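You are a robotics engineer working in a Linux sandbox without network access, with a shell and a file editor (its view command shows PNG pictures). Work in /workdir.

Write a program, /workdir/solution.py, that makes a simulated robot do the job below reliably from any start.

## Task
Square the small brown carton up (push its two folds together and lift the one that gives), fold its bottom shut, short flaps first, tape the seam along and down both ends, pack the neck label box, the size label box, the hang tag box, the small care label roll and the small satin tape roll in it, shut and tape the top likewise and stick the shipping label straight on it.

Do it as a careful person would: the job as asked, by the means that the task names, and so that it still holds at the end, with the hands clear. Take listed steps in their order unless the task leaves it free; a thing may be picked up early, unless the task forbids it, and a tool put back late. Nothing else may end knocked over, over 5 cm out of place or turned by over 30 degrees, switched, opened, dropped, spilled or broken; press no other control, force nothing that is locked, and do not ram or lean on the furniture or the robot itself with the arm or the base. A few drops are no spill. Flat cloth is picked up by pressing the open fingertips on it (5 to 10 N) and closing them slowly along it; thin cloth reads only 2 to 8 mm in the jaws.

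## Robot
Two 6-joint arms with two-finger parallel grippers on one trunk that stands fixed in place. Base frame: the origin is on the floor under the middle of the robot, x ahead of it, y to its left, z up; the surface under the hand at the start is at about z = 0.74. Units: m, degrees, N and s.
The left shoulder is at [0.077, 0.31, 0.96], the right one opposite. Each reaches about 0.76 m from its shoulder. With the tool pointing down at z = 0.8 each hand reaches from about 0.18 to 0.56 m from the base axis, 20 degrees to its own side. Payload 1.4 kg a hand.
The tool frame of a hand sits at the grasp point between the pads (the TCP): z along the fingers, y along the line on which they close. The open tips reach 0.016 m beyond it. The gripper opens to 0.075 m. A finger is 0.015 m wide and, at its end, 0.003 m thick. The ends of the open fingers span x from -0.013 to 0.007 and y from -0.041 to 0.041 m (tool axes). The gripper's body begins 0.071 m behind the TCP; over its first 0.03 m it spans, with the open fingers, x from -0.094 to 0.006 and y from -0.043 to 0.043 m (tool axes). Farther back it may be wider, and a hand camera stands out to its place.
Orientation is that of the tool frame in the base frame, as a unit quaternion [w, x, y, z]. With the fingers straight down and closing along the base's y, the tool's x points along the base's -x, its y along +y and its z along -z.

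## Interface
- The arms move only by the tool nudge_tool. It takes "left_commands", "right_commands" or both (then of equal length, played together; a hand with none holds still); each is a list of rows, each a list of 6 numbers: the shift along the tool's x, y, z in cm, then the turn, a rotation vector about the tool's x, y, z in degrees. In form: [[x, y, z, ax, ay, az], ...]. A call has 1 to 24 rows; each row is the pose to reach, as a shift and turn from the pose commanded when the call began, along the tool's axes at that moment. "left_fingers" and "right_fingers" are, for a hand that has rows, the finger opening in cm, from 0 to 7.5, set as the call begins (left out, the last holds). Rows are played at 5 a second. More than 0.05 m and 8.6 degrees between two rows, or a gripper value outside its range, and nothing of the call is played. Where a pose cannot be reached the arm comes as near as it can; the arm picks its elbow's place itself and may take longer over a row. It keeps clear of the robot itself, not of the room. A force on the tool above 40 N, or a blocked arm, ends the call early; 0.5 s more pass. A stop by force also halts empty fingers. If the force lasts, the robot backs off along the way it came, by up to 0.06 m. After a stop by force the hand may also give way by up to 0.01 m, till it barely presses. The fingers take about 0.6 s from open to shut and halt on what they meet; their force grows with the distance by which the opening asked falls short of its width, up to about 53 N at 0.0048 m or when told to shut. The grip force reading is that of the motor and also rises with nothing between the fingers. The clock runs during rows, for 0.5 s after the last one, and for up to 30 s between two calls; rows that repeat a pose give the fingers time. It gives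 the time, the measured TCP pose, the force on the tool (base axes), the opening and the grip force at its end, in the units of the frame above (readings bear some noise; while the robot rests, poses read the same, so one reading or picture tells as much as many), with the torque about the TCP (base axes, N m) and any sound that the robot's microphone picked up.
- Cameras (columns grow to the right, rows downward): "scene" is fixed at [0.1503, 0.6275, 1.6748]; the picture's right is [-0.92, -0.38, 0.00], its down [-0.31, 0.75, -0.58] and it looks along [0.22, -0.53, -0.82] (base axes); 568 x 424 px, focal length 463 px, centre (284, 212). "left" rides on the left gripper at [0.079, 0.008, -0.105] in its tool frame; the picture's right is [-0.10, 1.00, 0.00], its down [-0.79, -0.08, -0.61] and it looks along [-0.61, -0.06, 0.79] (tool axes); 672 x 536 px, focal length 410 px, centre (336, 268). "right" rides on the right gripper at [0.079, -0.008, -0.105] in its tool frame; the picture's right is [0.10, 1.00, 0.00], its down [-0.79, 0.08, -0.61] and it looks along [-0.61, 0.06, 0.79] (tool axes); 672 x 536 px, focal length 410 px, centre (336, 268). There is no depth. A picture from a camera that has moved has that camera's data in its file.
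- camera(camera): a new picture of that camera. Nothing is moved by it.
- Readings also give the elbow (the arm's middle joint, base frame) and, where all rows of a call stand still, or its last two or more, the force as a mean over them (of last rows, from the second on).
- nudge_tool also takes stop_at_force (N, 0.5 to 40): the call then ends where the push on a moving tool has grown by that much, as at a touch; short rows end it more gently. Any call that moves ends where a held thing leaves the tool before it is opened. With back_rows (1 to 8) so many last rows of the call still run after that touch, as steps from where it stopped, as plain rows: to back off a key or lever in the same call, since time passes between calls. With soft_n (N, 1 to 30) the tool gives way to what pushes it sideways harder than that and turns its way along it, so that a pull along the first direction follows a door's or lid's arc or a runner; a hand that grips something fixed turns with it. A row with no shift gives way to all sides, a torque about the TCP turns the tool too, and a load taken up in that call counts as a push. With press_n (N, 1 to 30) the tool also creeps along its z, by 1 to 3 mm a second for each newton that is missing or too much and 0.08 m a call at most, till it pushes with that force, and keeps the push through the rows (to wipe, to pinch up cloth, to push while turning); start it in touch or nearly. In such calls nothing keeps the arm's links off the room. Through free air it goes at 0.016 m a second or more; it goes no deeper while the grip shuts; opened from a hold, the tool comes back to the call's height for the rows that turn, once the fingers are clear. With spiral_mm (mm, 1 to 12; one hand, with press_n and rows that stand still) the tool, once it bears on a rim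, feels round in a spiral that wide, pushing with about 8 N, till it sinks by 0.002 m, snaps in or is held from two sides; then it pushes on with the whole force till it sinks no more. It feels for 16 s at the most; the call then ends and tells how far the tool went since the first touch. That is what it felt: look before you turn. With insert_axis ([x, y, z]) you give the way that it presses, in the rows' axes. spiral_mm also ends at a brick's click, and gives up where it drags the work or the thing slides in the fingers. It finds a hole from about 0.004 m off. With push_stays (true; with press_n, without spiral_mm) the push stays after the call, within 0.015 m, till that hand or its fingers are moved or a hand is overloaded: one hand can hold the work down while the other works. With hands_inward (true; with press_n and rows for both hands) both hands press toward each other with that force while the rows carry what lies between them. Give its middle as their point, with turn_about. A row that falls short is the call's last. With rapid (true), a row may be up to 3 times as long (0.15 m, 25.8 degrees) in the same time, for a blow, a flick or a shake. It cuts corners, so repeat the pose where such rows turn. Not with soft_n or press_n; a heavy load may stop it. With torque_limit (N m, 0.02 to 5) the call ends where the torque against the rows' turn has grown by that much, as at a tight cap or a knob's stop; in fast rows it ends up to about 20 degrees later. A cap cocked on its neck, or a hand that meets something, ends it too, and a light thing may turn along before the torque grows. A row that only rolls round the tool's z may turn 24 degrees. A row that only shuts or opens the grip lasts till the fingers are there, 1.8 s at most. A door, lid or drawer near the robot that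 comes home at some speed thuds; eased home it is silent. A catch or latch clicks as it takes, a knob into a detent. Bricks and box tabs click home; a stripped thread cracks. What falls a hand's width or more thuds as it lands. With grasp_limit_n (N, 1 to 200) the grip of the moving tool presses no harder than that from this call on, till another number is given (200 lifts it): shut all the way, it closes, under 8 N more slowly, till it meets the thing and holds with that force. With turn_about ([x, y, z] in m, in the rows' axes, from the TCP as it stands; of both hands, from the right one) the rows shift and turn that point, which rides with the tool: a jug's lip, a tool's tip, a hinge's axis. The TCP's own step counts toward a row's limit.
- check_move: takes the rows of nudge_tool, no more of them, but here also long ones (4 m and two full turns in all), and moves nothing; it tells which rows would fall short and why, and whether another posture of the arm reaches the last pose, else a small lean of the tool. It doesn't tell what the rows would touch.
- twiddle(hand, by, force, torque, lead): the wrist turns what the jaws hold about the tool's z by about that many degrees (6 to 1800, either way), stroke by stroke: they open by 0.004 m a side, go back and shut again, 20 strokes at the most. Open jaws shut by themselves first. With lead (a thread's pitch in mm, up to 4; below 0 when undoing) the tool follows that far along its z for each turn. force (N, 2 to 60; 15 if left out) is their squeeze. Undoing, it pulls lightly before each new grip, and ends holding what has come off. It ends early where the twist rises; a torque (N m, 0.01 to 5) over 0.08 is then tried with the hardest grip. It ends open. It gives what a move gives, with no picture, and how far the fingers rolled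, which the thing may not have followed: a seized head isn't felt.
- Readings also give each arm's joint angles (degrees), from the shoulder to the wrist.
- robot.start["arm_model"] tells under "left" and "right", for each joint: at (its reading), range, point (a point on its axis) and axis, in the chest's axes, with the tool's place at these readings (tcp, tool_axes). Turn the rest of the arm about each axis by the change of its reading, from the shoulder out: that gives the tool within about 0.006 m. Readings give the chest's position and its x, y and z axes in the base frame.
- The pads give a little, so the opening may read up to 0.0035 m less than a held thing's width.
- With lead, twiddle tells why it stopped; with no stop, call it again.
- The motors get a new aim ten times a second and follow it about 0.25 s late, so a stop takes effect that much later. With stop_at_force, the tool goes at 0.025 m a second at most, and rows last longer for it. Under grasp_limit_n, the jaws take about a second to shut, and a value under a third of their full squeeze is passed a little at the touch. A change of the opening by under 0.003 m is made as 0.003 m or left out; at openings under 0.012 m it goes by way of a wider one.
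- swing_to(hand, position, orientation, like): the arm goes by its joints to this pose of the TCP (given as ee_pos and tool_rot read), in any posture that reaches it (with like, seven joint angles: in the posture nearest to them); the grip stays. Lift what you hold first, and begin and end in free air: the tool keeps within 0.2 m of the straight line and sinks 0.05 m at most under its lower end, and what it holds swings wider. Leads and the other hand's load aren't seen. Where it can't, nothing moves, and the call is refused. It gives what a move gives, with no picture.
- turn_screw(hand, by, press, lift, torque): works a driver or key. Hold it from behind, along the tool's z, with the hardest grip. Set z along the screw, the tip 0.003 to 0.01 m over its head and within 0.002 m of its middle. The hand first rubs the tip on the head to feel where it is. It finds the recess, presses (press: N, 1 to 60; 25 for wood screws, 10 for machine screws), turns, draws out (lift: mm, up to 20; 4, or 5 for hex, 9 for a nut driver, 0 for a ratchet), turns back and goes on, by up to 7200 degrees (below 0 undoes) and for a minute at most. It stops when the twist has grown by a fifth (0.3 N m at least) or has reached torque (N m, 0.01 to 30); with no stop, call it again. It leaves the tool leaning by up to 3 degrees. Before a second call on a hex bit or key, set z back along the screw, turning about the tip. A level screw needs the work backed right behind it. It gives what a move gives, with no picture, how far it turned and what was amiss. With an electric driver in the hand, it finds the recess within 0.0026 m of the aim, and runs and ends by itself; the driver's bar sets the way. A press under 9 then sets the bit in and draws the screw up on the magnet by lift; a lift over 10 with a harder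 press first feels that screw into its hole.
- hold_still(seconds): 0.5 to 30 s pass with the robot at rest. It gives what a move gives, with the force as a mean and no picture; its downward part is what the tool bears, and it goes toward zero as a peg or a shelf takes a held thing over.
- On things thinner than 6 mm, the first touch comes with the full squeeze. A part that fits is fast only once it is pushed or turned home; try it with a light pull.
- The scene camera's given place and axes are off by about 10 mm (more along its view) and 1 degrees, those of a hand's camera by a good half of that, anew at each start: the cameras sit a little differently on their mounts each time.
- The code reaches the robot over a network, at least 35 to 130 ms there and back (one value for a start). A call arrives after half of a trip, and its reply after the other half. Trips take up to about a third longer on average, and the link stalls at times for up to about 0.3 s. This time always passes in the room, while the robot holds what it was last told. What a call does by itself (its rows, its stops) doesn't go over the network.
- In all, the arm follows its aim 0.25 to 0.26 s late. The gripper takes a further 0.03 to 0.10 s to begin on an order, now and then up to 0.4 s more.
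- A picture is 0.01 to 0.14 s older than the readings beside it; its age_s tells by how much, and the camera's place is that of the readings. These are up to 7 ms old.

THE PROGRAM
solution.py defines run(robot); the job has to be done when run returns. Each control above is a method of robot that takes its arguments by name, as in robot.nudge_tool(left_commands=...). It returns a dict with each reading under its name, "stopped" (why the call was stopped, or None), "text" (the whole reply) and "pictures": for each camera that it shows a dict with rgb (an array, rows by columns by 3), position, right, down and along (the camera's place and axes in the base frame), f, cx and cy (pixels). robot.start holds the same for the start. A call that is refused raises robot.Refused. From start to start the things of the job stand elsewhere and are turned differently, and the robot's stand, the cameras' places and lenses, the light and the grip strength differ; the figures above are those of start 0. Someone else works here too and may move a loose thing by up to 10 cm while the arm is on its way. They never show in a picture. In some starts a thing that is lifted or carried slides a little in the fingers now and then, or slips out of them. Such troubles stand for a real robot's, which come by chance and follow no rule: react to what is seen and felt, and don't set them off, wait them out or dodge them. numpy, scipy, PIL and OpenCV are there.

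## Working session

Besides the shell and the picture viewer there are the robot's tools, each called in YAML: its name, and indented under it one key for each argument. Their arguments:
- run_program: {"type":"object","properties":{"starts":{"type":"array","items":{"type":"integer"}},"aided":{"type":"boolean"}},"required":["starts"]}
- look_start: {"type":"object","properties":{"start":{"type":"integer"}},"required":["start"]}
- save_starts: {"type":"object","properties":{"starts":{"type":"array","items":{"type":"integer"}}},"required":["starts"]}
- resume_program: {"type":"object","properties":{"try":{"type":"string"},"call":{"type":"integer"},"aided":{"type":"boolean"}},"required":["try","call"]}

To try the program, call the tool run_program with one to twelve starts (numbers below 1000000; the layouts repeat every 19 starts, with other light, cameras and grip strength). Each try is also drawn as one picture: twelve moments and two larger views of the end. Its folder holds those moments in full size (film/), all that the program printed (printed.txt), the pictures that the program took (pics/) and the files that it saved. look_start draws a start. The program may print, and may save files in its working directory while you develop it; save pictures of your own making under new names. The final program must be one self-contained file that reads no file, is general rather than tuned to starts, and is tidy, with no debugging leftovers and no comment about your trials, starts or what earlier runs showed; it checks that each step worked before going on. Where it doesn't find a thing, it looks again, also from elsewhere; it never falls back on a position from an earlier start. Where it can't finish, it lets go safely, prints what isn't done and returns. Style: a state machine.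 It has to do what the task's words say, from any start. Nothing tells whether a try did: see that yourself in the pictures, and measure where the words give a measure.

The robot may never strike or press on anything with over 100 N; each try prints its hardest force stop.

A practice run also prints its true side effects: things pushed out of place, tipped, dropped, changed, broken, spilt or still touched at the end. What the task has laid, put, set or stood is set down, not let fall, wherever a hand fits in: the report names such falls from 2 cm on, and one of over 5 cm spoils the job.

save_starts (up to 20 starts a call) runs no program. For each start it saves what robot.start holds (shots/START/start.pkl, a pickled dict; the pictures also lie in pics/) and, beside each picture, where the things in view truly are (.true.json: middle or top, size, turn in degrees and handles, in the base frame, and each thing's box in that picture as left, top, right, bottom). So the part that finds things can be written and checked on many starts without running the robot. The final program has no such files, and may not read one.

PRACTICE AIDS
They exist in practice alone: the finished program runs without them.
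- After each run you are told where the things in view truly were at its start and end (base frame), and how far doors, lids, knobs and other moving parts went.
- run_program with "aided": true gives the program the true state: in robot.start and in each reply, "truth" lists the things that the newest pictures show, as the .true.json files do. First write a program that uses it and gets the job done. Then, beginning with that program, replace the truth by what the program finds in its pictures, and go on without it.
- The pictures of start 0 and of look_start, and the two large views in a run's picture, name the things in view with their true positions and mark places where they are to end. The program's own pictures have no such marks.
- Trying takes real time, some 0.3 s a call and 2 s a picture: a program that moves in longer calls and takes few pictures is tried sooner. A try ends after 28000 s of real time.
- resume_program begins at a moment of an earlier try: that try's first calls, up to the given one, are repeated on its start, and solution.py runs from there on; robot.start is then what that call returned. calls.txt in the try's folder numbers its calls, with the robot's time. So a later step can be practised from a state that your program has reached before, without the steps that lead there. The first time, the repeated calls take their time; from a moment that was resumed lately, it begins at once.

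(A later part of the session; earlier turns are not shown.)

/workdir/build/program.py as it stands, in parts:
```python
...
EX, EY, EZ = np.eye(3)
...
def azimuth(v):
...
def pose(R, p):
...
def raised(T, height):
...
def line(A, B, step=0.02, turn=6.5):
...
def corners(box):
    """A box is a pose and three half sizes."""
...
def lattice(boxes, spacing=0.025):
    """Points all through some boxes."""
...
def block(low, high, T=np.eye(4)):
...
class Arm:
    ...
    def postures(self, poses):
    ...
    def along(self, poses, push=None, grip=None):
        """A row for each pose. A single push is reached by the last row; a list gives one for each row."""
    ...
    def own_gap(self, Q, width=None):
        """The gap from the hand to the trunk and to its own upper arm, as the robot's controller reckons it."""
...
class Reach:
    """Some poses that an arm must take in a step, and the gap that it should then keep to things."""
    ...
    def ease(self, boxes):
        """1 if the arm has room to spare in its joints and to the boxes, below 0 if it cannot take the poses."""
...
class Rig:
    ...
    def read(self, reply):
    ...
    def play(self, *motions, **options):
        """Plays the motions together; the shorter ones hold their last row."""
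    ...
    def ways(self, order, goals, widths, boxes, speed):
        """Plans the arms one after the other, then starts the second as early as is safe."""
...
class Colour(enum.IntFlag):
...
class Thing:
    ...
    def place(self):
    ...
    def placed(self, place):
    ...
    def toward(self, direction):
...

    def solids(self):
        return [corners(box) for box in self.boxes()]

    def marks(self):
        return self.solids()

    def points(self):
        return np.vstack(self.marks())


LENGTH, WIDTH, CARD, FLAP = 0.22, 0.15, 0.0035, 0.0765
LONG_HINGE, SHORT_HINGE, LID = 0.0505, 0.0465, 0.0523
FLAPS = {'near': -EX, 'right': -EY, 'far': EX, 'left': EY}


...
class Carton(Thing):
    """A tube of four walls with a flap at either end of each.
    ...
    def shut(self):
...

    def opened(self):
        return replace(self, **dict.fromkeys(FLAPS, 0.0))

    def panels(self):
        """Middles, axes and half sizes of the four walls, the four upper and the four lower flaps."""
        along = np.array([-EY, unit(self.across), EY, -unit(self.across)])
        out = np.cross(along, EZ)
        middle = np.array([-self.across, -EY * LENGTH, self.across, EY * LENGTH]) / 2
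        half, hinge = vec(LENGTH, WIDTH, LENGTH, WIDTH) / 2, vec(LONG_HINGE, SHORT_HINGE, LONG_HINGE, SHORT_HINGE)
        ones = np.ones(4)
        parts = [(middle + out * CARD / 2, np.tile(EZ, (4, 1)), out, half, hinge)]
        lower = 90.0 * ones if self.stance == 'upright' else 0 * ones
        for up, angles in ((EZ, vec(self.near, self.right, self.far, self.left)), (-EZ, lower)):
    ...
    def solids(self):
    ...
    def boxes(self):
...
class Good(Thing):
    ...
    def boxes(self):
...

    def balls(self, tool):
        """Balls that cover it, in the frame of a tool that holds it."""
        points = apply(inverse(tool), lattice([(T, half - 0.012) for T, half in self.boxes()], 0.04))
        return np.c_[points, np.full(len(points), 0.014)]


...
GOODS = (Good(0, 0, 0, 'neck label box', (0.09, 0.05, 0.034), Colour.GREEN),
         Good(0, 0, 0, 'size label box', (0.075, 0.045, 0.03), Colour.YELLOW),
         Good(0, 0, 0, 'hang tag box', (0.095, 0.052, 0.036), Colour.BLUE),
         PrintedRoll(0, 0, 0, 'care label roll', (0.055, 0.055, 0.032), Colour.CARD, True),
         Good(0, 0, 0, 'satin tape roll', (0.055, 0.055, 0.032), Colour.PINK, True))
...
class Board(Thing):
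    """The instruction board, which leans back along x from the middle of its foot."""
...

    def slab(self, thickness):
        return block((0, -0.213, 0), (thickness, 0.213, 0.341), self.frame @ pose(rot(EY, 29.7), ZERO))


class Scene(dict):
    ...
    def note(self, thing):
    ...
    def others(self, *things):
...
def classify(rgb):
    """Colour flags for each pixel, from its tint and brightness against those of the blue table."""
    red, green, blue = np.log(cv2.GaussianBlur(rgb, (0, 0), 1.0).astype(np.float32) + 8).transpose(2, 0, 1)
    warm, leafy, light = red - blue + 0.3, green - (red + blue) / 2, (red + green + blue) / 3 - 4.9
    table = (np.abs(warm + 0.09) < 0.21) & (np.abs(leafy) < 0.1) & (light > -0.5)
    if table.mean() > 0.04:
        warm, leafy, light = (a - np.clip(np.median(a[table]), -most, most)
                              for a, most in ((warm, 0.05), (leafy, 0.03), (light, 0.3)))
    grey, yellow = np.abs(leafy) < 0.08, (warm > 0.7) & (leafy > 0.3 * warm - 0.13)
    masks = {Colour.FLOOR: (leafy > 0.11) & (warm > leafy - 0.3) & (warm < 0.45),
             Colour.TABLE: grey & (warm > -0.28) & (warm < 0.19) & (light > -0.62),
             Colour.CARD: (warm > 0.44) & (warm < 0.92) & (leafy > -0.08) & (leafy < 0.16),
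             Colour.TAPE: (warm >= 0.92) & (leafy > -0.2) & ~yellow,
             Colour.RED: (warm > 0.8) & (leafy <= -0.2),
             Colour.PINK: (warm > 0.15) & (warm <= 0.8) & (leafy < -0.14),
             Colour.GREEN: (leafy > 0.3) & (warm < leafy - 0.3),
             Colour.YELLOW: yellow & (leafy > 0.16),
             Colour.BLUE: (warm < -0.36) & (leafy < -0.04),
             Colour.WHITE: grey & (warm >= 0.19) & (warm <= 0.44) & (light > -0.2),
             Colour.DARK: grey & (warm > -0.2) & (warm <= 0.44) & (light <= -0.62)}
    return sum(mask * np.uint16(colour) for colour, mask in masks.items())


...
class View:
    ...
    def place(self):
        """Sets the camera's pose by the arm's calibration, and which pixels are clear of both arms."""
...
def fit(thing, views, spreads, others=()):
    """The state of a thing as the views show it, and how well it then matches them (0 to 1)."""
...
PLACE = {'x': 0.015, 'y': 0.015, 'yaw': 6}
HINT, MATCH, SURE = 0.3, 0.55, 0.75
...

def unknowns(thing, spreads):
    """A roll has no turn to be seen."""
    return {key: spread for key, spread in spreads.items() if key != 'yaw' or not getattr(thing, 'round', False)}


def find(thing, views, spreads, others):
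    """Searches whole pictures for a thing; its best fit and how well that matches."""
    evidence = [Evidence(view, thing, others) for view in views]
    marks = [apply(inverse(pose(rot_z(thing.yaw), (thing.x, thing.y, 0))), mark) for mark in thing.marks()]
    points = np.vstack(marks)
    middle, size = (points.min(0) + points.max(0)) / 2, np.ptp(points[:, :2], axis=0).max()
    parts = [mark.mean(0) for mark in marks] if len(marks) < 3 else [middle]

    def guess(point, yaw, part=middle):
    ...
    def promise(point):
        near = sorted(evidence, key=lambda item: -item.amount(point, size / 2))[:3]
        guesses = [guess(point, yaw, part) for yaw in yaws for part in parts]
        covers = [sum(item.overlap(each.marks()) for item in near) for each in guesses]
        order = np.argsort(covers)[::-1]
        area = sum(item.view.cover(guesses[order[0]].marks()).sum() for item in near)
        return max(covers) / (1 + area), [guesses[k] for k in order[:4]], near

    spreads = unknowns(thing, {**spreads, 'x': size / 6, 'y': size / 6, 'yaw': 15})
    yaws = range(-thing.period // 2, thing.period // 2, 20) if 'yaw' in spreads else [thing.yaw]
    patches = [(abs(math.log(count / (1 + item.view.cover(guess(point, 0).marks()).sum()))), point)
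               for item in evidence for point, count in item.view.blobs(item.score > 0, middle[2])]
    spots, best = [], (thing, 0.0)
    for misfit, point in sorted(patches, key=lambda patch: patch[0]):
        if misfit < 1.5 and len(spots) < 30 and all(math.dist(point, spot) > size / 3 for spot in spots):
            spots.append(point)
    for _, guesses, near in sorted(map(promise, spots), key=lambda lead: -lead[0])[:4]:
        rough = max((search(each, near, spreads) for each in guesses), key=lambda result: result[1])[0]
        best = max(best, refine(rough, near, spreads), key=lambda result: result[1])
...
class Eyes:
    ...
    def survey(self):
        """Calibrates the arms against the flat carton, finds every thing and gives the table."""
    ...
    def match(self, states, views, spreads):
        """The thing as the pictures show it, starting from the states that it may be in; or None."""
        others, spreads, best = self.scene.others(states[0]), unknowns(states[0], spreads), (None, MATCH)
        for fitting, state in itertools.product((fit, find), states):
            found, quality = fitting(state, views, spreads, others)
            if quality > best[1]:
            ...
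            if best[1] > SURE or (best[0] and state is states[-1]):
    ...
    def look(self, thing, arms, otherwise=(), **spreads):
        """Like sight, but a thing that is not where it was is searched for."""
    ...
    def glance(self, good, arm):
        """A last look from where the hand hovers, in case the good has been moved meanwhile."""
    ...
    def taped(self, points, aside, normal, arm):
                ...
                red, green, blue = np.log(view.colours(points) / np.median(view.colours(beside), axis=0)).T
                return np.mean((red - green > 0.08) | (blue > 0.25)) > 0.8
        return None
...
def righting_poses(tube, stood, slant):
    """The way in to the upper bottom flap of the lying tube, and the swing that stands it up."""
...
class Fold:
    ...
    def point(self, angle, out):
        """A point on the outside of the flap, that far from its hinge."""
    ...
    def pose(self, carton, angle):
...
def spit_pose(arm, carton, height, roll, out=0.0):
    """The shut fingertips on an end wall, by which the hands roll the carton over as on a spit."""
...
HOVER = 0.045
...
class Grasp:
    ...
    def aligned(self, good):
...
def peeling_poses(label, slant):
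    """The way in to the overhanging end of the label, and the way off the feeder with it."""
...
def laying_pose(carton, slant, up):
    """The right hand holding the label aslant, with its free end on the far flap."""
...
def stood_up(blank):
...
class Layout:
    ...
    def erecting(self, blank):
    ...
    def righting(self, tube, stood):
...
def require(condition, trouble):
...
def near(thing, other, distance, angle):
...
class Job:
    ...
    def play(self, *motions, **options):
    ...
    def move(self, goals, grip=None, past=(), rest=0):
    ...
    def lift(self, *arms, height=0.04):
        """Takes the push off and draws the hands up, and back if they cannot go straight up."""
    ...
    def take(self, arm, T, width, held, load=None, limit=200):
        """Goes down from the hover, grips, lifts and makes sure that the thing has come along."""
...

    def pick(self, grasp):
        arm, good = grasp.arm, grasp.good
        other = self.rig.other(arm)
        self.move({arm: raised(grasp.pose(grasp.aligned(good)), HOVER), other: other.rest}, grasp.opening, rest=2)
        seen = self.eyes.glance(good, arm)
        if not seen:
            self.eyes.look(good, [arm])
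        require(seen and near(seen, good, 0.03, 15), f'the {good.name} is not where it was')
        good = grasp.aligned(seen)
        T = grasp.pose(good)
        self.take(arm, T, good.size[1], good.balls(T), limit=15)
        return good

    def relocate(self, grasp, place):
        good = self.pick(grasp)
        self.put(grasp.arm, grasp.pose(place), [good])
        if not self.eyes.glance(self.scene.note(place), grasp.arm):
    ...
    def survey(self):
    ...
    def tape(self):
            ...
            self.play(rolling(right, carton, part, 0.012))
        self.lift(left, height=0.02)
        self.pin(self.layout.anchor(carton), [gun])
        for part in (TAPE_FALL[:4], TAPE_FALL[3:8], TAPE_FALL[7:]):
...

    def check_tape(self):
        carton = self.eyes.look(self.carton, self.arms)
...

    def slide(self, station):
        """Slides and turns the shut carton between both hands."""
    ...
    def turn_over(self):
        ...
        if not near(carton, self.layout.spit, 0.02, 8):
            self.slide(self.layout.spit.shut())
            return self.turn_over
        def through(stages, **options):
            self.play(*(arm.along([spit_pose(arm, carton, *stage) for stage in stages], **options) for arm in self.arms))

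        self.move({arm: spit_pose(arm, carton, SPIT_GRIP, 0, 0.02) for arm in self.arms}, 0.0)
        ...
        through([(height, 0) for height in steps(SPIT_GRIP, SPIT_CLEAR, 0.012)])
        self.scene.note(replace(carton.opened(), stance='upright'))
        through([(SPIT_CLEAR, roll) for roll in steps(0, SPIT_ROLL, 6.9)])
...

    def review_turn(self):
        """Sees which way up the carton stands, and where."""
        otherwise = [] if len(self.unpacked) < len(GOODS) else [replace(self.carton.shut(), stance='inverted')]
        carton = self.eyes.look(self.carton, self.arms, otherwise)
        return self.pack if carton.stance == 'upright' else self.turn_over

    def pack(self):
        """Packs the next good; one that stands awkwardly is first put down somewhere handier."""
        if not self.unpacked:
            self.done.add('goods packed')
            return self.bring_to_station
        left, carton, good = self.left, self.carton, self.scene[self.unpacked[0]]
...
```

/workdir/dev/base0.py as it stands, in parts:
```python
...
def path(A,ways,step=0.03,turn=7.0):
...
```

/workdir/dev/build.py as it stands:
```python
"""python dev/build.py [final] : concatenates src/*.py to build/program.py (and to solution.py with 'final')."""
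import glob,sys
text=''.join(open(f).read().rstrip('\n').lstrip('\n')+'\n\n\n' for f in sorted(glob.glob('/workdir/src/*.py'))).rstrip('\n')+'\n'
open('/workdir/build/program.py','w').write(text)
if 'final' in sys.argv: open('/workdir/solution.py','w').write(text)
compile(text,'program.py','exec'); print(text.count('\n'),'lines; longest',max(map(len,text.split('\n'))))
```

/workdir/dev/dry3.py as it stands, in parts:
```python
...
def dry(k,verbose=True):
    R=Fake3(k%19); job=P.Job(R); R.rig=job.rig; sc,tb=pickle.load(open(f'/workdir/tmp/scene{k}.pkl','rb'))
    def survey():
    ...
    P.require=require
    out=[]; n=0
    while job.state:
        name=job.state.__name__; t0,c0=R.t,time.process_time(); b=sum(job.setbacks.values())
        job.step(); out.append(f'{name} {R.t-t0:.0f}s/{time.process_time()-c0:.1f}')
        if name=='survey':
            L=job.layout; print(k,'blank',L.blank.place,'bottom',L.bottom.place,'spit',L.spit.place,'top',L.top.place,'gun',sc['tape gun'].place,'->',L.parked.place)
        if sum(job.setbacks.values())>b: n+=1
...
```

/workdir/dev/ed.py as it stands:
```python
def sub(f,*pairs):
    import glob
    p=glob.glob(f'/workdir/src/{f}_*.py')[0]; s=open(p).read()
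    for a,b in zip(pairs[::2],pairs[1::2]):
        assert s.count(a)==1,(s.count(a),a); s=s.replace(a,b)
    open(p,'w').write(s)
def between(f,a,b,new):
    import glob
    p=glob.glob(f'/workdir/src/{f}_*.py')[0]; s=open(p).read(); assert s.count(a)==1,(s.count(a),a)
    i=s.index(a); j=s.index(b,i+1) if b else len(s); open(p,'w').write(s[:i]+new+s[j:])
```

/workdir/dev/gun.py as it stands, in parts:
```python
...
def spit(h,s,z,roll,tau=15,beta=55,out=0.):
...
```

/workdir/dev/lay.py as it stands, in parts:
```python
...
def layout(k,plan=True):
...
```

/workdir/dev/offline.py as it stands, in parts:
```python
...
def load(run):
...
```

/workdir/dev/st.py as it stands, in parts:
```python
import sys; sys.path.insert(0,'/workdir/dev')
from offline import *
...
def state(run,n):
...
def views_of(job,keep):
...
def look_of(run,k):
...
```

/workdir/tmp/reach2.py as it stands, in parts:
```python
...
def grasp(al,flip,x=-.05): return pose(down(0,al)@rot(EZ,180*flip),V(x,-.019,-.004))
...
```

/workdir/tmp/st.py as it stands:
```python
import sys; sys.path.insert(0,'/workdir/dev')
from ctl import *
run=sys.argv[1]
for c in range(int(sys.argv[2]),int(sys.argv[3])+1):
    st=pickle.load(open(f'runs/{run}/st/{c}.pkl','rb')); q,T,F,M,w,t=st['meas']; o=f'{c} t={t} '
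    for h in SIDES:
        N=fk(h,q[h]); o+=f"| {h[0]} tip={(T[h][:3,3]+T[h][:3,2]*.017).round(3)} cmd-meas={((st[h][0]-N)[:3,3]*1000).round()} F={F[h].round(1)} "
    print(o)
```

View /workdir/tmp/m.png

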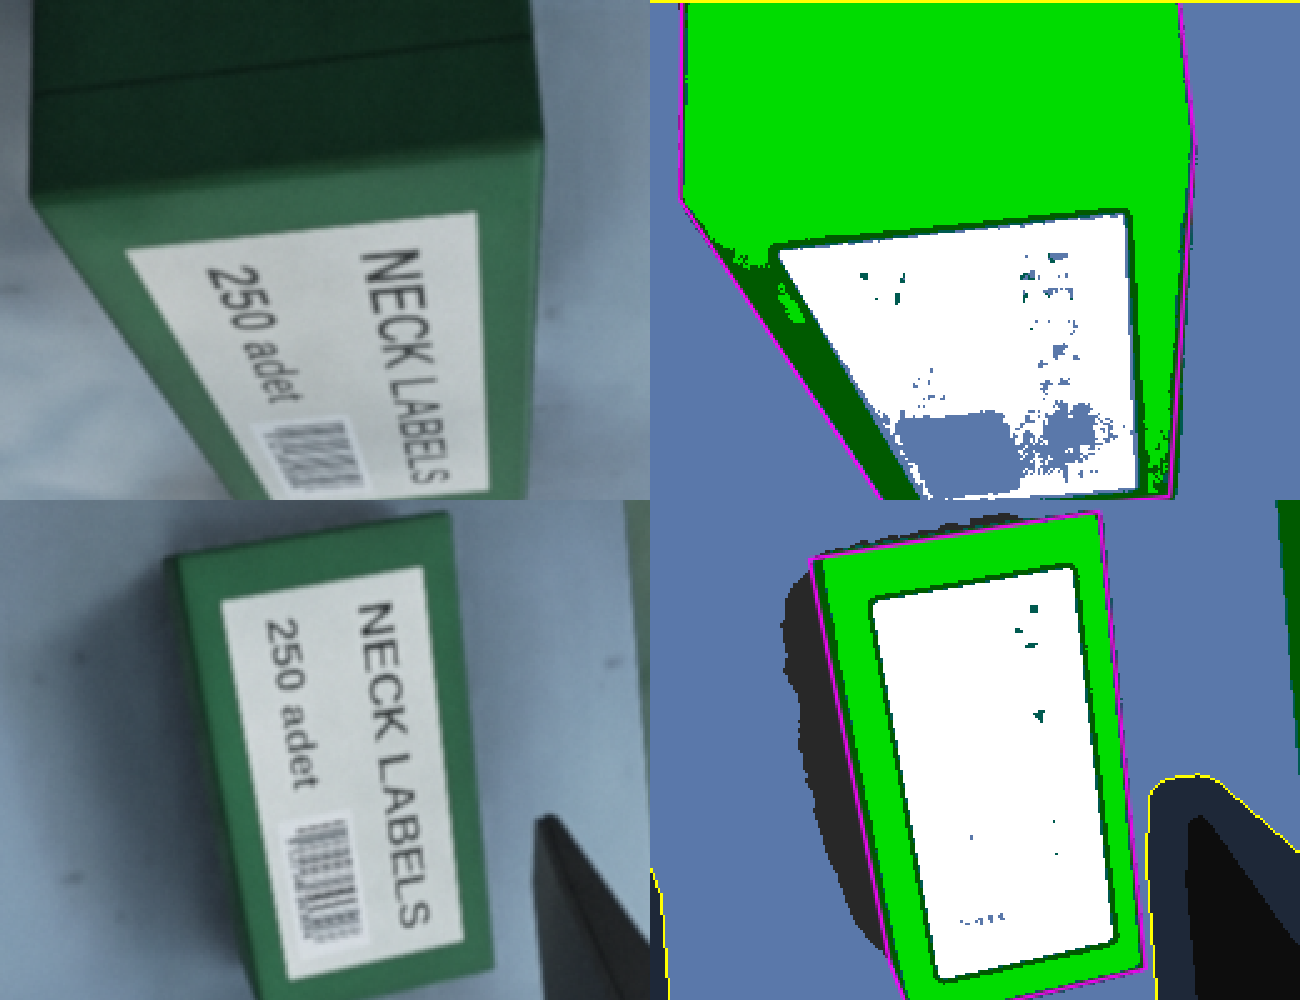

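```bash
cd /workdir; grep -h " fit q" runs/06[1-9]*/log.txt runs/072*/log.txt | grep -v carton | awk '{n=$5" "$6; q=substr($4,2); a[n]=a[n]" "q} END{for(k in a) print k":"a[k]}' | cut -c1-400; grep " fit q\| find q" runs/072_start16/log.txt | grep carton | cut -c1-170 | tail -32
```

```text
hang tag: 0.92 0.93 0.94 0.93 0.93 0.91 0.92 0.74 0.94 0.92 0.51 0.91 0.89 0.89 0.92 0.91 0.92 0.91 0.90
shipping label: 0.79 0.00 0.00
tape gun: 0.83 0.85 0.75 0.85 0.68 0.89 0.70 0.86 0.63 0.62 0.70 0.86 0.85 0.88 0.87 0.87 0.85 0.85 0.84 0.87 0.86 0.84 0.86 0.86
care label: 0.32 0.32 0.50 0.32 0.34 0.55 0.36 0.34 0.50 0.86 0.87 0.87 0.87 0.87 0.86 0.87 0.87 0.88 0.89 0.89
neck label: 0.87 0.48 0.90 0.57 0.91 0.87 0.80 0.92 0.92 0.90 0.92 0.89 0.53 0.65 0.49 0.75 0.50 0.66 0.51 0.67 0.94 0.94 0.92 0.91 0.94 0.93
satin tape: 0.87 0.89 0.68
size label: 0.89 0.90 0.92 0.91 0.88 0.93 0.89 0.87 0.76 0.83 0.73 0.73 0.90
357   711     fit q0.11 carton (302,-24) 1.7 upright w90 n0 f0 r0 l0 | err (46,-2,-55) -4 tilt 22 l1 b0 W88 r1 f1 [ov48]
357   711     fit q0.06 carton (305,-25) 3.2 inverted w90 n90 f90 r90 l90 | err (43,0,-130) -6 tilt 22 W88 l90 b90 [ov49]
357   711     find q0.26 carton (263,-28) -5.1 upright w90 n0 f0 r0 l0 | err (-68,6,-55) 3 tilt 22 l1 b0 W88 r1 f1 [ov50]
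357   711     find q0.26 carton (247,-22) -77.7 inverted w90 n90 f90 r90 l90 | err (8,68,-130) 75 tilt 22 W88 l90 b90 [ov51]
360   714     fit q0.17 carton (307,-28) -1.5 upright w90 n0 f0 r0 l0 | err (41,-2,-55) -0 tilt 22 r1 b0 l1 W88 f1 [ov52]
360   714     fit q0.12 carton (309,-30) -2.3 inverted w90 n90 f90 r90 l90 | err (39,-2,-130) 1 tilt 22 W88 b89 [ov53]
360   714     find q0.32 carton (262,-28) -4.8 upright w90 n0 f0 r0 l0 | err (-67,5,-55) 3 tilt 22 r1 b0 l1 W88 f1 [ov54]
360   714     find q0.33 carton (262,-30) -4.0 inverted w90 n90 f90 r90 l90 | err (-68,6,-130) 2 tilt 22 W88 b89 [ov55]
366   722     fit q0.33 carton (290,-27) -1.7 upright w90 n0 f0 r0 l0 | err (58,-4,-55) 0 tilt 22 b0 l1 r1 W88 [ov56]
366   722     fit q0.27 carton (291,-29) -1.9 inverted w90 n90 f90 r90 l90 | err (57,-3,-130) 0 tilt 22 W88 b89 l90 [ov57]
366   722     find q0.13 carton (245,-24) -74.3 upright w90 n0 f0 r0 l0 | err (5,69,-55) 73 tilt 22 b0 l1 r1 W88 [ov58]
366   722     find q0.31 carton (244,-22) -76.8 inverted w90 n90 f90 r90 l90 | err (10,67,-130) 75 tilt 22 W88 b89 l90 [ov59]
369   726     fit q0.12 carton (304,-27) 4.6 upright w90 n0 f0 r0 l0 | err (42,5,-55) -6 tilt 22 r1 b0 l1 f1 W88 [ov60]
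369   726     fit q0.08 carton (305,-26) 3.3 inverted w90 n90 f90 r90 l90 | err (42,2,-130) -5 tilt 22 r90 W88 [ov61]
369   726     find q0.09 carton (277,-30) -5.3 upright w90 n0 f0 r0 l0 | err (70,-6,-55) 4 tilt 22 r1 b0 l1 f1 W88 [ov62]
369   726     find q0.04 carton (274,-37) -4.0 inverted w90 n90 f90 r90 l90 | err (73,2,-130) 3 tilt 22 r90 W88 [ov63]
375   733     fit q0.30 carton (290,-30) -1.1 upright w90 n0 f0 r0 l0 | err (57,-0,-55) -0 tilt 22 b0 r1 l1 f1 W88 [ov64]
375   733     fit q0.25 carton (290,-30) -1.1 inverted w90 n90 f90 r90 l90 | err (57,-0,-130) -0 tilt 22 b89 W88 [ov65]
375   733     find q0.14 carton (268,-33) -0.1 upright w90 n0 f0 r0 l0 | err (-74,4,-55) -1 tilt 22 b0 r1 l1 f1 W88 [ov66]
375   733     find q0.16 carton (267,-34) 0.2 inverted w90 n90 f90 r90 l90 | err (-73,5,-130) -2 tilt 22 b89 W88 [ov67]
378   737     fit q0.12 carton (303,-28) 5.0 upright w90 n0 f0 r0 l0 | err (43,6,-56) -6 tilt 22 r1 b0 l1 W88 f1 [ov68]
378   737     fit q0.09 carton (298,-29) 1.2 inverted w90 n90 f90 r90 l90 | err (49,2,-131) -3 tilt 22 W88 b89 [ov69]
378   737     find q0.21 carton (269,-31) -0.6 upright w90 n0 f0 r0 l0 | err (-75,3,-56) -1 tilt 22 r1 b0 l1 W88 f1 [ov70]
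378   737     find q0.37 carton (256,-31) -1.7 inverted w90 n90 f90 r90 l90 | err (-63,4,-131) 0 tilt 22 W88 b89 [ov71]
384   744     fit q0.34 carton (288,-28) -0.9 upright w90 n0 f0 r0 l0 | err (58,-2,-56) -1 tilt 22 b0 l1 r1 W88 [ov72]
384   744     fit q0.27 carton (289,-29) -1.0 inverted w90 n90 f90 r90 l90 | err (57,-1,-131) -1 tilt 22 W88 b89 l90 [ov73]
384   744     find q0.13 carton (244,-25) -73.1 upright w90 n0 f0 r0 l0 | err (3,70,-56) 72 tilt 22 b0 l1 r1 W88 [ov74]
384   744     find q0.29 carton (243,-22) -76.0 inverted w90 n90 f90 r90 l90 | err (7,68,-131) 74 tilt 22 W88 b89 l90 [ov75]
387   748     fit q0.12 carton (304,-27) 5.3 upright w90 n0 f0 r0 l0 | err (41,5,-56) -6 tilt 22 r1 b0 l1 f1 W88 [ov76]
387   748     fit q0.14 carton (302,-28) -0.2 inverted w90 n90 f90 r90 l90 | err (44,-1,-131) -0 tilt 22 W88 b89 [ov77]
387   748     find q0.09 carton (277,-29) -5.2 upright w90 n0 f0 r0 l0 | err (69,-7,-56) 5 tilt 22 r1 b0 l1 f1 W88 [ov78]
387   748     find q0.04 carton (275,-37) -4.7 inverted w90 n90 f90 r90 l90 | err (71,2,-131) 4 tilt 22 W88 b89 [ov79]
```

```bash
cd /workdir; cat > tmp/e.py <<'E'
import sys; sys.path.insert(0,'/workdir/dev')
from ed import *
sub('f','''    return sum(mask * np.uint16(colour) for colour, mask in masks.items())
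''','''    masks[Colour.GREEN] = joined(masks[Colour.GREEN], masks[Colour.FLOOR])
    masks[Colour.FLOOR] &= ~masks[Colour.GREEN]
    return sum(mask * np.uint16(colour) for colour, mask in masks.items())


def joined(sure, doubtful):
    """A mask with the doubtful pixels, such as those of a sheen, that form one patch with a good deal of it."""
    labels = cv2.connectedComponents((sure | doubtful).astype(np.uint8))[1]
    counts = np.bincount(labels.ravel())
    return sure | (np.bincount(labels.ravel(), sure.ravel()) > 0.25 * counts)[labels]
''')
sub('e','''    def solids(self):
        return [corners(box) for box in self.boxes()]

    def marks(self):
        return self.solids()
''','''    def solids(self):
        return [corners(box) for box in self.boxes()]

    def marks(self):
        return self.solids()

    def turns(self, point):
        """The ways in which it may be turned if it stands at a point."""
        return range(-self.period // 2, self.period // 2, 20)

    def unknowns(self, spreads):
        """What a fit may vary, and by about how much."""
        return spreads
''','''    def opened(self):
        return replace(self, **dict.fromkeys(FLAPS, 0.0))
''','''    def opened(self):
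        return replace(self, **dict.fromkeys(FLAPS, 0.0))

    def turned_over(self):
        """It has much the same outline either way up: bottom shut and up, or top open and up."""
        if self.stance == 'inverted':
            return replace(self.opened(), stance='upright', wall=180 - self.wall)
        return replace(self.shut(), stance='inverted', wall=180 - self.wall)

    def unknowns(self, spreads):
        return spreads if self.stance == 'lying' else {'wall': 2.5, **spreads}
''','''    def balls(self, tool):''','''    def turns(self, point):
        return [self.yaw] if self.round else super().turns(point)

    def unknowns(self, spreads):
        return {key: spread for key, spread in spreads.items() if key != 'yaw' or not self.round}

    def balls(self, tool):''','''    def slab(self, thickness):''','''    def turns(self, point):
        return azimuth(point) + np.arange(-40, 41, 20)

    def slab(self, thickness):''')
between('h','def unknowns(','def find(','')
sub('h','''for yaw in yaws for part in parts]''','''for yaw in thing.turns(point) for part in parts]''',
'''    spreads = unknowns(thing, {**spreads, 'x': size / 6, 'y': size / 6, 'yaw': 15})
    yaws = range(-thing.period // 2, thing.period // 2, 20) if 'yaw' in spreads else [thing.yaw]
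''','''    spreads = thing.unknowns({**spreads, 'x': size / 6, 'y': size / 6, 'yaw': 15})
''','''        others, spreads, best = self.scene.others(states[0]), unknowns(states[0], spreads), (None, MATCH)
''','''        others, best = self.scene.others(states[0]), (None, MATCH)
''','fitting(state, views, spreads, others)','fitting(state, views, state.unknowns(spreads), others)')
between('k','    def pick(self','    def relocate','''    def pick(self, grasp):
        """Takes a good after a last look at it, and gives its place."""
        arm, good = grasp.arm, grasp.good
        other, hover = self.rig.other(arm), raised(grasp.pose(grasp.aligned(good)), HOVER)
        self.move({arm: hover, other: other.rest}, grasp.opening, rest=2)
        glimpsed = self.eyes.glance(good, arm)
        seen = glimpsed or self.eyes.look(good, [arm])
        require(near(seen, good, 0.03, 15), f'the {good.name} is not where it was')
        if not glimpsed:
            self.move({arm: hover}, grasp.opening)
        good = grasp.aligned(seen)
        T = grasp.pose(good)
        self.take(arm, T, good.size[1], good.balls(T), limit=15)
        return good

''')
sub('k','''        self.lift(left, height=0.02)
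        self.move({left: left.rest}, past=[gun])''','''        self.lift(left, height=0.02)
        self.move({left: left.rest}, past=[gun])''')
between('k','    def check_tape(self','    def slide(','''    def seam_taped(self, carton, arm):
        """Whether the half of the seam on the arm's side is taped; None if it cannot be seen."""
        ends = sorted((0, arm.side * LENGTH / 2))
        seam = lattice([block((-0.008, ends[0], LID), (0.008, ends[1], LID), carton.frame)], 0.008)
        return self.eyes.taped(seam, carton.toward(EX * 0.048), EZ, arm)

    def end_taped(self, carton, arm):
        end = arm.side * (LENGTH / 2 + CARD)
        tail = lattice([block((-0.008, end, LID - 0.028), (0.008, end, LID - 0.008), carton.frame)], 0.005)
        return self.eyes.taped(tail, carton.toward(EX * 0.048), carton.toward(EY * arm.side), arm)

    def check_tape(self):
        carton = self.eyes.look(self.carton, self.arms)
        for arm, taped in itertools.product(self.arms, (self.seam_taped, self.end_taped)):
            require(taped(carton, arm) is not False, f'tape is missing toward the {arm.name} end')
        self.done.add('bottom shut and taped' if carton.stance == 'inverted' else 'top shut and taped')
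        return self.turn_over if carton.stance == 'inverted' else self.stick_label

''')
sub('h','return np.mean((red - green > 0.08) | (blue > 0.25)) > 0.8','return bool(np.mean((red - green > 0.08) | (blue > 0.25)) > 0.8)')
sub('k','self.slide(self.layout.spit.shut())','self.slide(carton.placed(self.layout.spit.place))',
'''            self.play(*(arm.along([spit_pose(arm, carton, *stage) for stage in stages], **options) for arm in self.arms))
''','''            ways = {arm: [spit_pose(arm, carton, *stage) for stage in stages] for arm in self.arms}
            self.play(*(arm.along(way, **options) for arm, way in ways.items()))
''',"self.scene.note(replace(carton.opened(), stance='upright'))","self.scene.note(carton.turned_over())")
between('k','    def review_turn(self','    def pack(self','''    def review_turn(self):
        """Sees where the carton stands, and by the tape on its top whether it is still bottom up."""
        carton = self.eyes.look(self.carton, self.arms)
        if len(self.unpacked) == len(GOODS):
            upright = carton.stance == 'upright'
            inverted = carton.turned_over() if upright else carton
            if all(self.seam_taped(inverted, arm) is upright for arm in self.arms):
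                self.scene.note(carton.turned_over())
        return self.pack if self.carton.stance == 'upright' else self.turn_over

''')
E
python tmp/e.py; python dev/build.py; for k in 4 6 9 13 16; do cp runs/072_start$k/scene.pkl tmp/scene$k.pkl; done; ls tmp/scene*; python - <<'E'
import sys; sys.path.insert(0,'/workdir/dev')
from st import *
for k in (10,12,13):
    thing,r,views,sc,job=look_of('072_start1',k); print(r[1],fit(thing,views,thing.unknowns({**PLACE,'base':.003}),sc.others(thing)))
job=state('072_start9',1); views=views_of(job,pickle.load(open('/workdir/runs/072_start9/survey.pkl','rb')))
print(find(Board(0,0,0),views,{},[job.carton]))
job.scene.note(find(Board(0,0,0),views,{},[job.carton])[0]); pickle.dump((job.scene,job.layout.table),open('/workdir/tmp/scene9.pkl','wb'))
E
grep -h '"leaflet"' -A12 shots/9/pics/000_scene.true.json | tr -d ' \n' | cut -c1-200
```

```text
2625 lines; longest 119
tmp/scene0.pkl
tmp/scene1.pkl
tmp/scene11.pkl
tmp/scene13.pkl
tmp/scene16.pkl
tmp/scene3.pkl
tmp/scene4.pkl
tmp/scene5.pkl
tmp/scene6.pkl
tmp/scene7.pkl
tmp/scene8.pkl
tmp/scene9.pkl
0.5252525252525253 (Good(x=np.float64(0.3193895772894717), y=np.float64(0.029458480471918264), yaw=np.float64(42.249743301831195), name='neck label box', size=(0.09, 0.05, 0.034), colour=<Colour.GREEN: 64>, round=False, base=0.73847441476451), np.float64(0.92))
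0.6542056074766355 (Good(x=np.float64(0.31830180497397076), y=np.float64(0.02924592507465731), yaw=np.float64(42.34320775837759), name='neck label box', size=(0.09, 0.05, 0.034), colour=<Colour.GREEN: 64>, round=False, base=0.7409669946216254), np.float64(0.9012345679012346))
0.49019607843137253 (Good(x=np.float64(0.31905872948727865), y=np.float64(0.028908880208386875), yaw=np.float64(42.11445900833025), name='neck label box', size=(0.09, 0.05, 0.034), colour=<Colour.GREEN: 64>, round=False, base=0.7391979620844902), np.float64(0.9223300970873787))
(Board(x=np.float64(0.6595889204125326), y=np.float64(0.14212938387124888), yaw=-11.619362925391062), np.float64(0.9476744186046512))
```

```bash
cd /workdir; nproc; (for k in 0 1 3 4 5 6 7 8 9 11 13 16; do echo $k; done) | xargs -P 4 -I{} sh -c 'OMP_NUM_THREADS=1 python dev/dry3.py {} -q > tmp/dry{}.txt 2>&1'; for k in 0 1 3 4 5 6 7 8 9 11 13 16; do cut -c1-250 tmp/dry$k.txt; done
```

```text
2
0 blank [ 0.44 -0.01 -3.  ] bottom [ 0.41  0.   43.  ] spit [0.39 0.01 0.  ] top [ 0.41 -0.02 43.  ] gun [  0.551  -0.57  -13.878] -> [ 0.5   -0.55  46.396]
0 time 796 calls 348 pics 70 done 6
1 blank [ 0.42 -0.01 -3.  ] bottom [ 0.41  0.   43.  ] spit [0.39 0.01 0.  ] top [ 0.41 -0.02 43.  ] gun [ -0.008  -0.615 -65.73 ] -> [ 0.15  -0.675 -0.504]
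stick_label: the right hand cannot reach a pose
1 time 874 calls 372 pics 78 done 6
3 blank [ 0.42 -0.01 -3.  ] bottom [ 0.41  0.   43.  ] spit [0.39 0.01 0.  ] top [ 0.41 -0.02 43.  ] gun [ 0.431 -0.48   0.108] -> [ 0.375 -0.525 40.462]
3 time 776 calls 335 pics 66 done 6
4 blank [ 0.38  0.01 -3.  ] bottom [ 0.41  0.   43.  ] spit [0.39 0.01 0.  ] top [ 0.43 -0.02 51.  ] gun [ 0.339 -0.4   -8.125] -> [ 0.325 -0.475 42.56 ]
stick_label: the right hand cannot reach a pose
4 time 703 calls 294 pics 62 done 6
5 blank [ 0.44 -0.01 -3.  ] bottom [ 0.41  0.   43.  ] spit [0.41 0.01 0.  ] top [ 0.41 -0.02 43.  ] gun [  0.483  -0.609 -12.786] -> [ 0.45  -0.625 36.194]
5 time 818 calls 353 pics 70 done 6
6 blank [ 0.36 -0.03 -3.  ] bottom [ 0.41  0.   43.  ] spit [0.35 0.01 0.  ] top [ 0.41  0.   43.  ] gun [ 0.331 -0.423 -7.496] -> [ 0.325 -0.475 42.56 ]
stand_up: the right hand cannot reach a pose
stand_up: the right hand cannot reach a pose
6 time 100 calls 45 pics 10 done 0
7 blank [ 0.42 -0.01 -3.  ] bottom [ 0.41  0.   43.  ] spit [0.39 0.01 0.  ] top [ 0.41 -0.02 43.  ] gun [ 0.429 -0.446  9.765] -> [ 0.425 -0.475 50.385]
7 time 792 calls 344 pics 68 done 6
8 blank [ 0.48 -0.01 -3.  ] bottom [ 0.43 -0.02 43.  ] spit [0.45 0.01 0.  ] top [ 0.45 -0.02 43.  ] gun [ 0.58  -0.51   5.932] -> [ 0.525 -0.5   52.727]
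8 time 811 calls 355 pics 72 done 6
9 blank [0.4  0.07 5.  ] bottom [ 0.41  0.   43.  ] spit [0.39 0.01 0.  ] top [ 0.41 -0.02 43.  ] gun [ 0.398 -0.297  3.329] -> [ 0.375 -0.475 46.945]
9 time 752 calls 323 pics 64 done 6
11 blank [ 0.42 -0.01 -3.  ] bottom [ 0.41  0.   43.  ] spit [0.39 0.01 0.  ] top [ 0.41 -0.02 43.  ] gun [  0.379  -0.491 -11.78 ] -> [ 0.35  -0.5   41.408]
11 time 816 calls 354 pics 70 done 6
13 blank [ 0.44 -0.01 -3.  ] bottom [ 0.41  0.   43.  ] spit [0.41 0.01 0.  ] top [ 0.41 -0.02 43.  ] gun [ 0.586 -0.458 12.996] -> [ 0.525 -0.5   52.727]
13 time 768 calls 331 pics 66 done 6
16 blank [ 0.44 -0.01 -3.  ] bottom [ 0.41  0.   43.  ] spit [0.41 0.01 0.  ] top [ 0.41 -0.02 43.  ] gun [ 0.545 -0.497 -8.666] -> [ 0.5   -0.5   51.556]
16 time 775 calls 337 pics 68 done 6
```

```bash
cd /workdir; python - <<'E'
s=open('dev/dry3.py').read()
s=s.replace("    out=[]; n=0\n","""    out=[]; n=0
    def pr(*a):
        print(*a); e=sys.exc_info()[2]
        if e: print('   ',[(f.name,f.line[:70]) for f in traceback.extract_tb(e)[1:3]])
    P.print=pr
""")
open('dev/dry3.py','w').write(s)
E
cat > tmp/t.py <<'E'
import sys; sys.path.insert(0,'/workdir/dev')
from dry3 import *
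np.set_printoptions(suppress=True,precision=1,linewidth=200)
for k in (1,4):
    job=dry(k,False); L=job.layout; R=job.right; sc=pickle.load(open(f'/workdir/tmp/scene{k}.pkl','rb'))[0]; label=sc['shipping label']; c=L.top.shut(); print(label)
    for slant in range(-75,46,15):
        P_=peeling_poses(label,slant); Q,room=R.postures(P_); print(slant,room,R.own_gap(Q,.03)*1000,R.postures([laying_pose(c,slant,u) for u in(-.008,.04)])[1],Q[1])
sc,tb=pickle.load(open(f'/workdir/tmp/scene6.pkl','rb')); job=dry(6,False); L=job.layout; R=job.right; print({k:v.place*(1000,1000,1) for k,v in sc.items()})
for slant in (20,25,30,35,40):
    e,s=righting_poses(replace(L.blank,wall=53),stood_up(L.blank),slant); Q,room=R.postures(e+s); print(slant,room,R.own_gap(Q,.06)*1000)
E
python tmp/t.py
```

```text
1 blank [ 0.4 -0.  -3. ] bottom [ 0.4  0.  43. ] spit [0.4 0.  0. ] top [ 0.4 -0.  43. ] gun [ -0.   -0.6 -65.7] -> [ 0.1 -0.7 -0.5]
stick_label: the right hand cannot reach a pose
    [('stick_label', 'self.move({right: before}, 0.03)'), ('move', 'self.rig.travel(goals, self.scene.boxes(*past), grip, rest=rest)')]
1 time 874 calls 372 pics 78 done 6
Label(x=0.1982264785800983, y=-0.5281188248114635, yaw=114.24591635395902, z=0.815)
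-75 [-22.7 -11.1 -22.8 -46.3] [45.3 42.9 44.  46.9] [13.4 24. ] [-83.8  68.   72.1  99.1  37.1 -64.6]
-60 [-46.1 -25.  -48.3 -52.2] [42.4 43.3 45.3 45. ] [36.7 36.7] [-78.7  76.7  54.8 113.   45.9 -71.6]
-45 [-49.5 -38.4 -51.6 -55.6] [41.8 42.8 42.2 42.1] [26.4 26.4] [-73.3  86.6  34.8 126.4  54.7 -76.7]
-30 [-51.7 -51.1 -53.6 -57.7] [38.  38.  38.4 38.6] [22.8 22.8] [-67.8  96.9  13.8 139.1  63.5 -80.7]
-15 [-52.9 -52.4 -54.9 -59. ] [34.7 34.4 35.  35.5] [-18. -18.] [-62.1  97.   13.8 140.4  72.3 -84.1]
0 [-53.5 -53.  -55.5 -59.6] [32.  31.6 32.4 33.1] [-29.8 -34.3] [-56.5  97.   13.8 141.   81.2 -87.1]
15 [-53.6 -53.  -55.6 -59.7] [30.3 29.8 30.6 31.3] [-41.2 -45.4] [-50.8  97.2  13.8 141.   90.1 -90. ]
30 [-53.1 -42.4 -55.1 -59.3] [29.4 30.1 29.8 30.4] [-49.2 -53.2] [-45.3  87.6  33.8 130.4  99.1 -93. ]
45 [-52.  -31.2 -54.1 -58.3] [29.4 28.2 29.9 30.2] [-55.4 -59.3] [-39.9  78.2  53.6 119.2 108.2 -96.1]
4 blank [ 0.4  0.  -3. ] bottom [ 0.4  0.  43. ] spit [0.4 0.  0. ] top [ 0.4 -0.  51. ] gun [ 0.3 -0.4 -8.1] -> [ 0.3 -0.5 42.6]
stick_label: the right hand cannot reach a pose
    [('stick_label', 'self.move({right: before}, 0.03)'), ('move', 'self.rig.travel(goals, self.scene.boxes(*past), grip, rest=rest)')]
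4 time 703 calls 294 pics 62 done 6
Label(x=0.5627702183573013, y=-0.23981006223691062, yaw=-21.059006861212477, z=0.815)
-75 [-45.3 -43.6 -47.2 -41.9] [31.9 33.9 32.5 28.8] [21.9 31.1] [  29.3   95.4   13.8  131.6  140.8 -113.5]
-60 [-14.8 -19.  -17.1 -19.7] [28.5 32.5 28.3 26.3] [28.5 28.5] [  30.7   81.8   39.9  107.   152.  -127.7]
-45 [-27.7 -41.  -29.1 -16. ] [27.9 29.6 28.6 29.4] [21.3 21.3] [  30.7   58.9   83.2   57.9  160.8 -159. ]
-30 [-47.9 -31.9 -45.8 -55. ] [33.6 34.4 35.6 38.7] [ -6.3 -18. ] [ 28.8  44.3 117.2  -9.9 159.4 149.9]
-15 [ -7.6  -0.7  -6.6 -18.9] [35.8 36.7 38.5 46.7] [-22.  -26.6] [ 24.5  43.  133.7 -53.2 145.9 118.7]
0 [10.7 14.1 11.5  6.4] [37.3 39.  39.7 47. ] [-35.6 -39.9] [ 17.6  44.1 141.4 -72.9 126.4 103.9]
15 [-0.2  7.7  5.8 11.5] [40.1 41.2 41.6 46.8] [-44.5 -48.5] [  8.8  45.  143.9 -80.3 104.1  94.7]
30 [-0.2  9.1  5.9 10.3] [41.9 42.  42.8 47. ] [-51.  -54.8] [ -0.   45.4 141.7 -78.9  81.5  87.2]
45 [ 8.5 17.7 14.1 16.7] [41.9 41.4 42.6 46.9] [-56.4 -60.1] [ -7.   45.9 135.1 -70.3  60.7  79.5]
6 blank [ 0.4 -0.  -3. ] bottom [ 0.4  0.  43. ] spit [0.4 0.  0. ] top [ 0.4  0.  43. ] gun [ 0.3 -0.4 -7.5] -> [ 0.3 -0.5 42.6]
stand_up: the right hand cannot reach a pose
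    [('stand_up', 'self.play(right.to(*entry[1:], step=0.02))'), ('to', 'return self.along([T for A, B in zip(ends, ends[1:]) for T in line(A, ')]
stand_up: the right hand cannot reach a pose
    [('stand_up', 'self.play(right.to(*entry[1:], step=0.02))'), ('to', 'return self.along([T for A, B in zip(ends, ends[1:]) for T in line(A, ')]
6 time 100 calls 45 pics 10 done 0
{'carton': array([351. ,   8.9, -32.8]), 'board': array([624.8, 235.9,  -4.1]), 'tape gun': array([ 331.4, -422.8,   -7.5]), 'shipping label': array([ 512. , -229.2,   -1.7]), 'neck label box': array([422.2, 205.3, -78. ]), 'size label box': array([221.2, 433.3, -59.8]), 'hang tag box': array([437.6, 456.7, -13.7]), 'satin tape roll': array([261.7, 278.3,   0. ]), 'care label roll': array([400.5, 333.5,   0. ]), 'label feeder': array([ 512. , -229.2,   -1.7])}
20 [21.  10.2  9.9 16.5 35.6 41.4 22.9 12.  17.5] [-0.5 -9.8 -1.6 40.3 39.4 50.7 51.5 45.7 46.1]
25 [15.8  4.9  5.  12.  31.9 45.2 27.1 16.3 21.7] [ -2.6 -10.5  -1.4  37.8  34.   48.9  52.6  47.6  47.9]
30 [10.8 -0.2  0.4  7.9 28.4 48.8 31.1 20.5 25.8] [ -0.9 -11.4  -0.9  31.   28.2  46.8  53.3  49.2  49.4]
35 [ 6.1 -4.9 -3.8  4.2 25.2 52.2 35.1 24.7 29.9] [  1.1 -12.5 -12.1  23.7  22.4  44.8  53.6  50.5  50.6]
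40 [ 1.8 -9.1 -7.6  1.  22.3 49.3 39.  28.8 34. ] [  6.  -21.5 -25.6  16.2  16.9  42.8  53.8  51.5  51.5]
```

```bash
cd /workdir; cp runs/072_start1/scene.pkl tmp/scene1.pkl; cat > tmp/t.py <<'E'
import sys; sys.path.insert(0,'/workdir/dev')
from st import *
np.set_printoptions(suppress=True,precision=1,linewidth=200)
print(pickle.load(open('/workdir/tmp/scene1.pkl','rb'))[0]['shipping label'])
job=state('072_start6',1); L=job.layout; R=job.right
for a in job.arms: a.wariness=0
res=[]
for x,y,yaw in itertools.product(np.arange(.34,.47,.02),np.arange(-.05,.2,.03),(-35,-25,-14,-3,8,19)):
    b=Carton(x,y,yaw); cartons,reaches=L.erecting(b); pts=lattice([box for c in cartons for box in c.boxes()],.04)
    e=[gap(pts,TRUNK+L.before)/.02]+[r.ease(L.before) for r in reaches]
    en,sw=L.righting(replace(b,wall=53),stood_up(b)); e.append(Reach(R,en[:2],.06).ease([]))
    res.append((min(e),x,y,yaw,np.array(e)))
res.sort(key=lambda r:-r[0])
print('gap fence arc right pinchL pinchR entry')
for r in res[:25]: print('%.2f %.2f %.2f %d'%r[:4],r[4])
E
python tmp/t.py
```

```text
Label(x=0.19489232403699205, y=-0.5300286315591374, yaw=114.26527931552097, z=0.815)
gap fence arc right pinchL pinchR entry
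0.30 0.36 0.10 19 [1.3 1.  0.7 1.  1.  1.  0.3]
-0.06 0.34 0.10 19 [ 0.3  0.1  1.   0.9  1.   1.  -0.1]
-0.24 0.40 0.10 8 [ 0.9  1.  -0.2  1.   1.  -0.1  0.5]
-0.26 0.38 0.10 8 [ 1.3  1.  -0.1  0.2  1.  -0.  -0.3]
-0.45 0.34 0.13 19 [ 0.3  0.1  1.   0.9  1.   0.9 -0.5]
-0.57 0.40 -0.02 -14 [-0.1  1.   1.   1.   1.  -0.4 -0.6]
-0.59 0.40 -0.05 -14 [-0.5  1.   1.   1.   1.   0.2 -0.6]
-0.61 0.42 0.10 8 [ 0.9  1.  -0.5 -0.6  1.  -0.2  1. ]
-0.61 0.34 -0.05 8 [-0.6  1.   0.  -0.6  1.   1.  -0.6]
-0.65 0.36 0.07 8 [ 0.1  1.  -0.5 -0.4  1.   0.8 -0.6]
-0.68 0.34 0.07 19 [ 0.3  0.1 -0.7  0.6  1.   1.  -0.2]
-0.68 0.36 0.07 19 [ 0.4  1.  -0.7 -0.4  1.   1.  -0. ]
-0.71 0.38 0.04 -3 [-0.5  1.  -0.2  0.8  1.  -0.2 -0.7]
-0.71 0.38 -0.05 -3 [-0.6  1.   0.5  0.7  1.   1.  -0.7]
-0.72 0.38 -0.02 -3 [-0.6  1.  -0.2  0.7  1.   1.  -0.7]
-0.72 0.36 0.13 19 [ 1.3  1.   1.  -0.7  1.   0.9  0.4]
-0.73 0.38 0.01 -3 [-0.5  1.  -0.3  0.8  1.   0.5 -0.7]
-0.74 0.38 0.07 8 [-0.2  1.  -0.7 -0.2  1.   0.9 -0.3]
-0.74 0.40 0.04 -3 [-0.6  1.  -0.7  1.   1.  -0.2 -0.3]
-0.74 0.36 0.10 8 [ 1.3  1.   0.1 -0.1  1.  -0.1 -0.7]
-0.83 0.36 0.04 8 [-0.6  1.  -0.8  0.3  1.   1.  -0.7]
-0.86 0.36 0.01 8 [-0.6  1.  -0.9  0.5  1.   1.  -0.7]
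-0.92 0.38 -0.02 -14 [ 0.2  1.   1.   0.1  1.  -0.6 -0.9]
-0.92 0.42 -0.02 -14 [-0.9  1.   0.2  1.   1.  -0.4 -0.1]
-0.94 0.38 -0.05 -14 [ 0.1  1.   1.   0.1  1.   0.1 -0.9]
```

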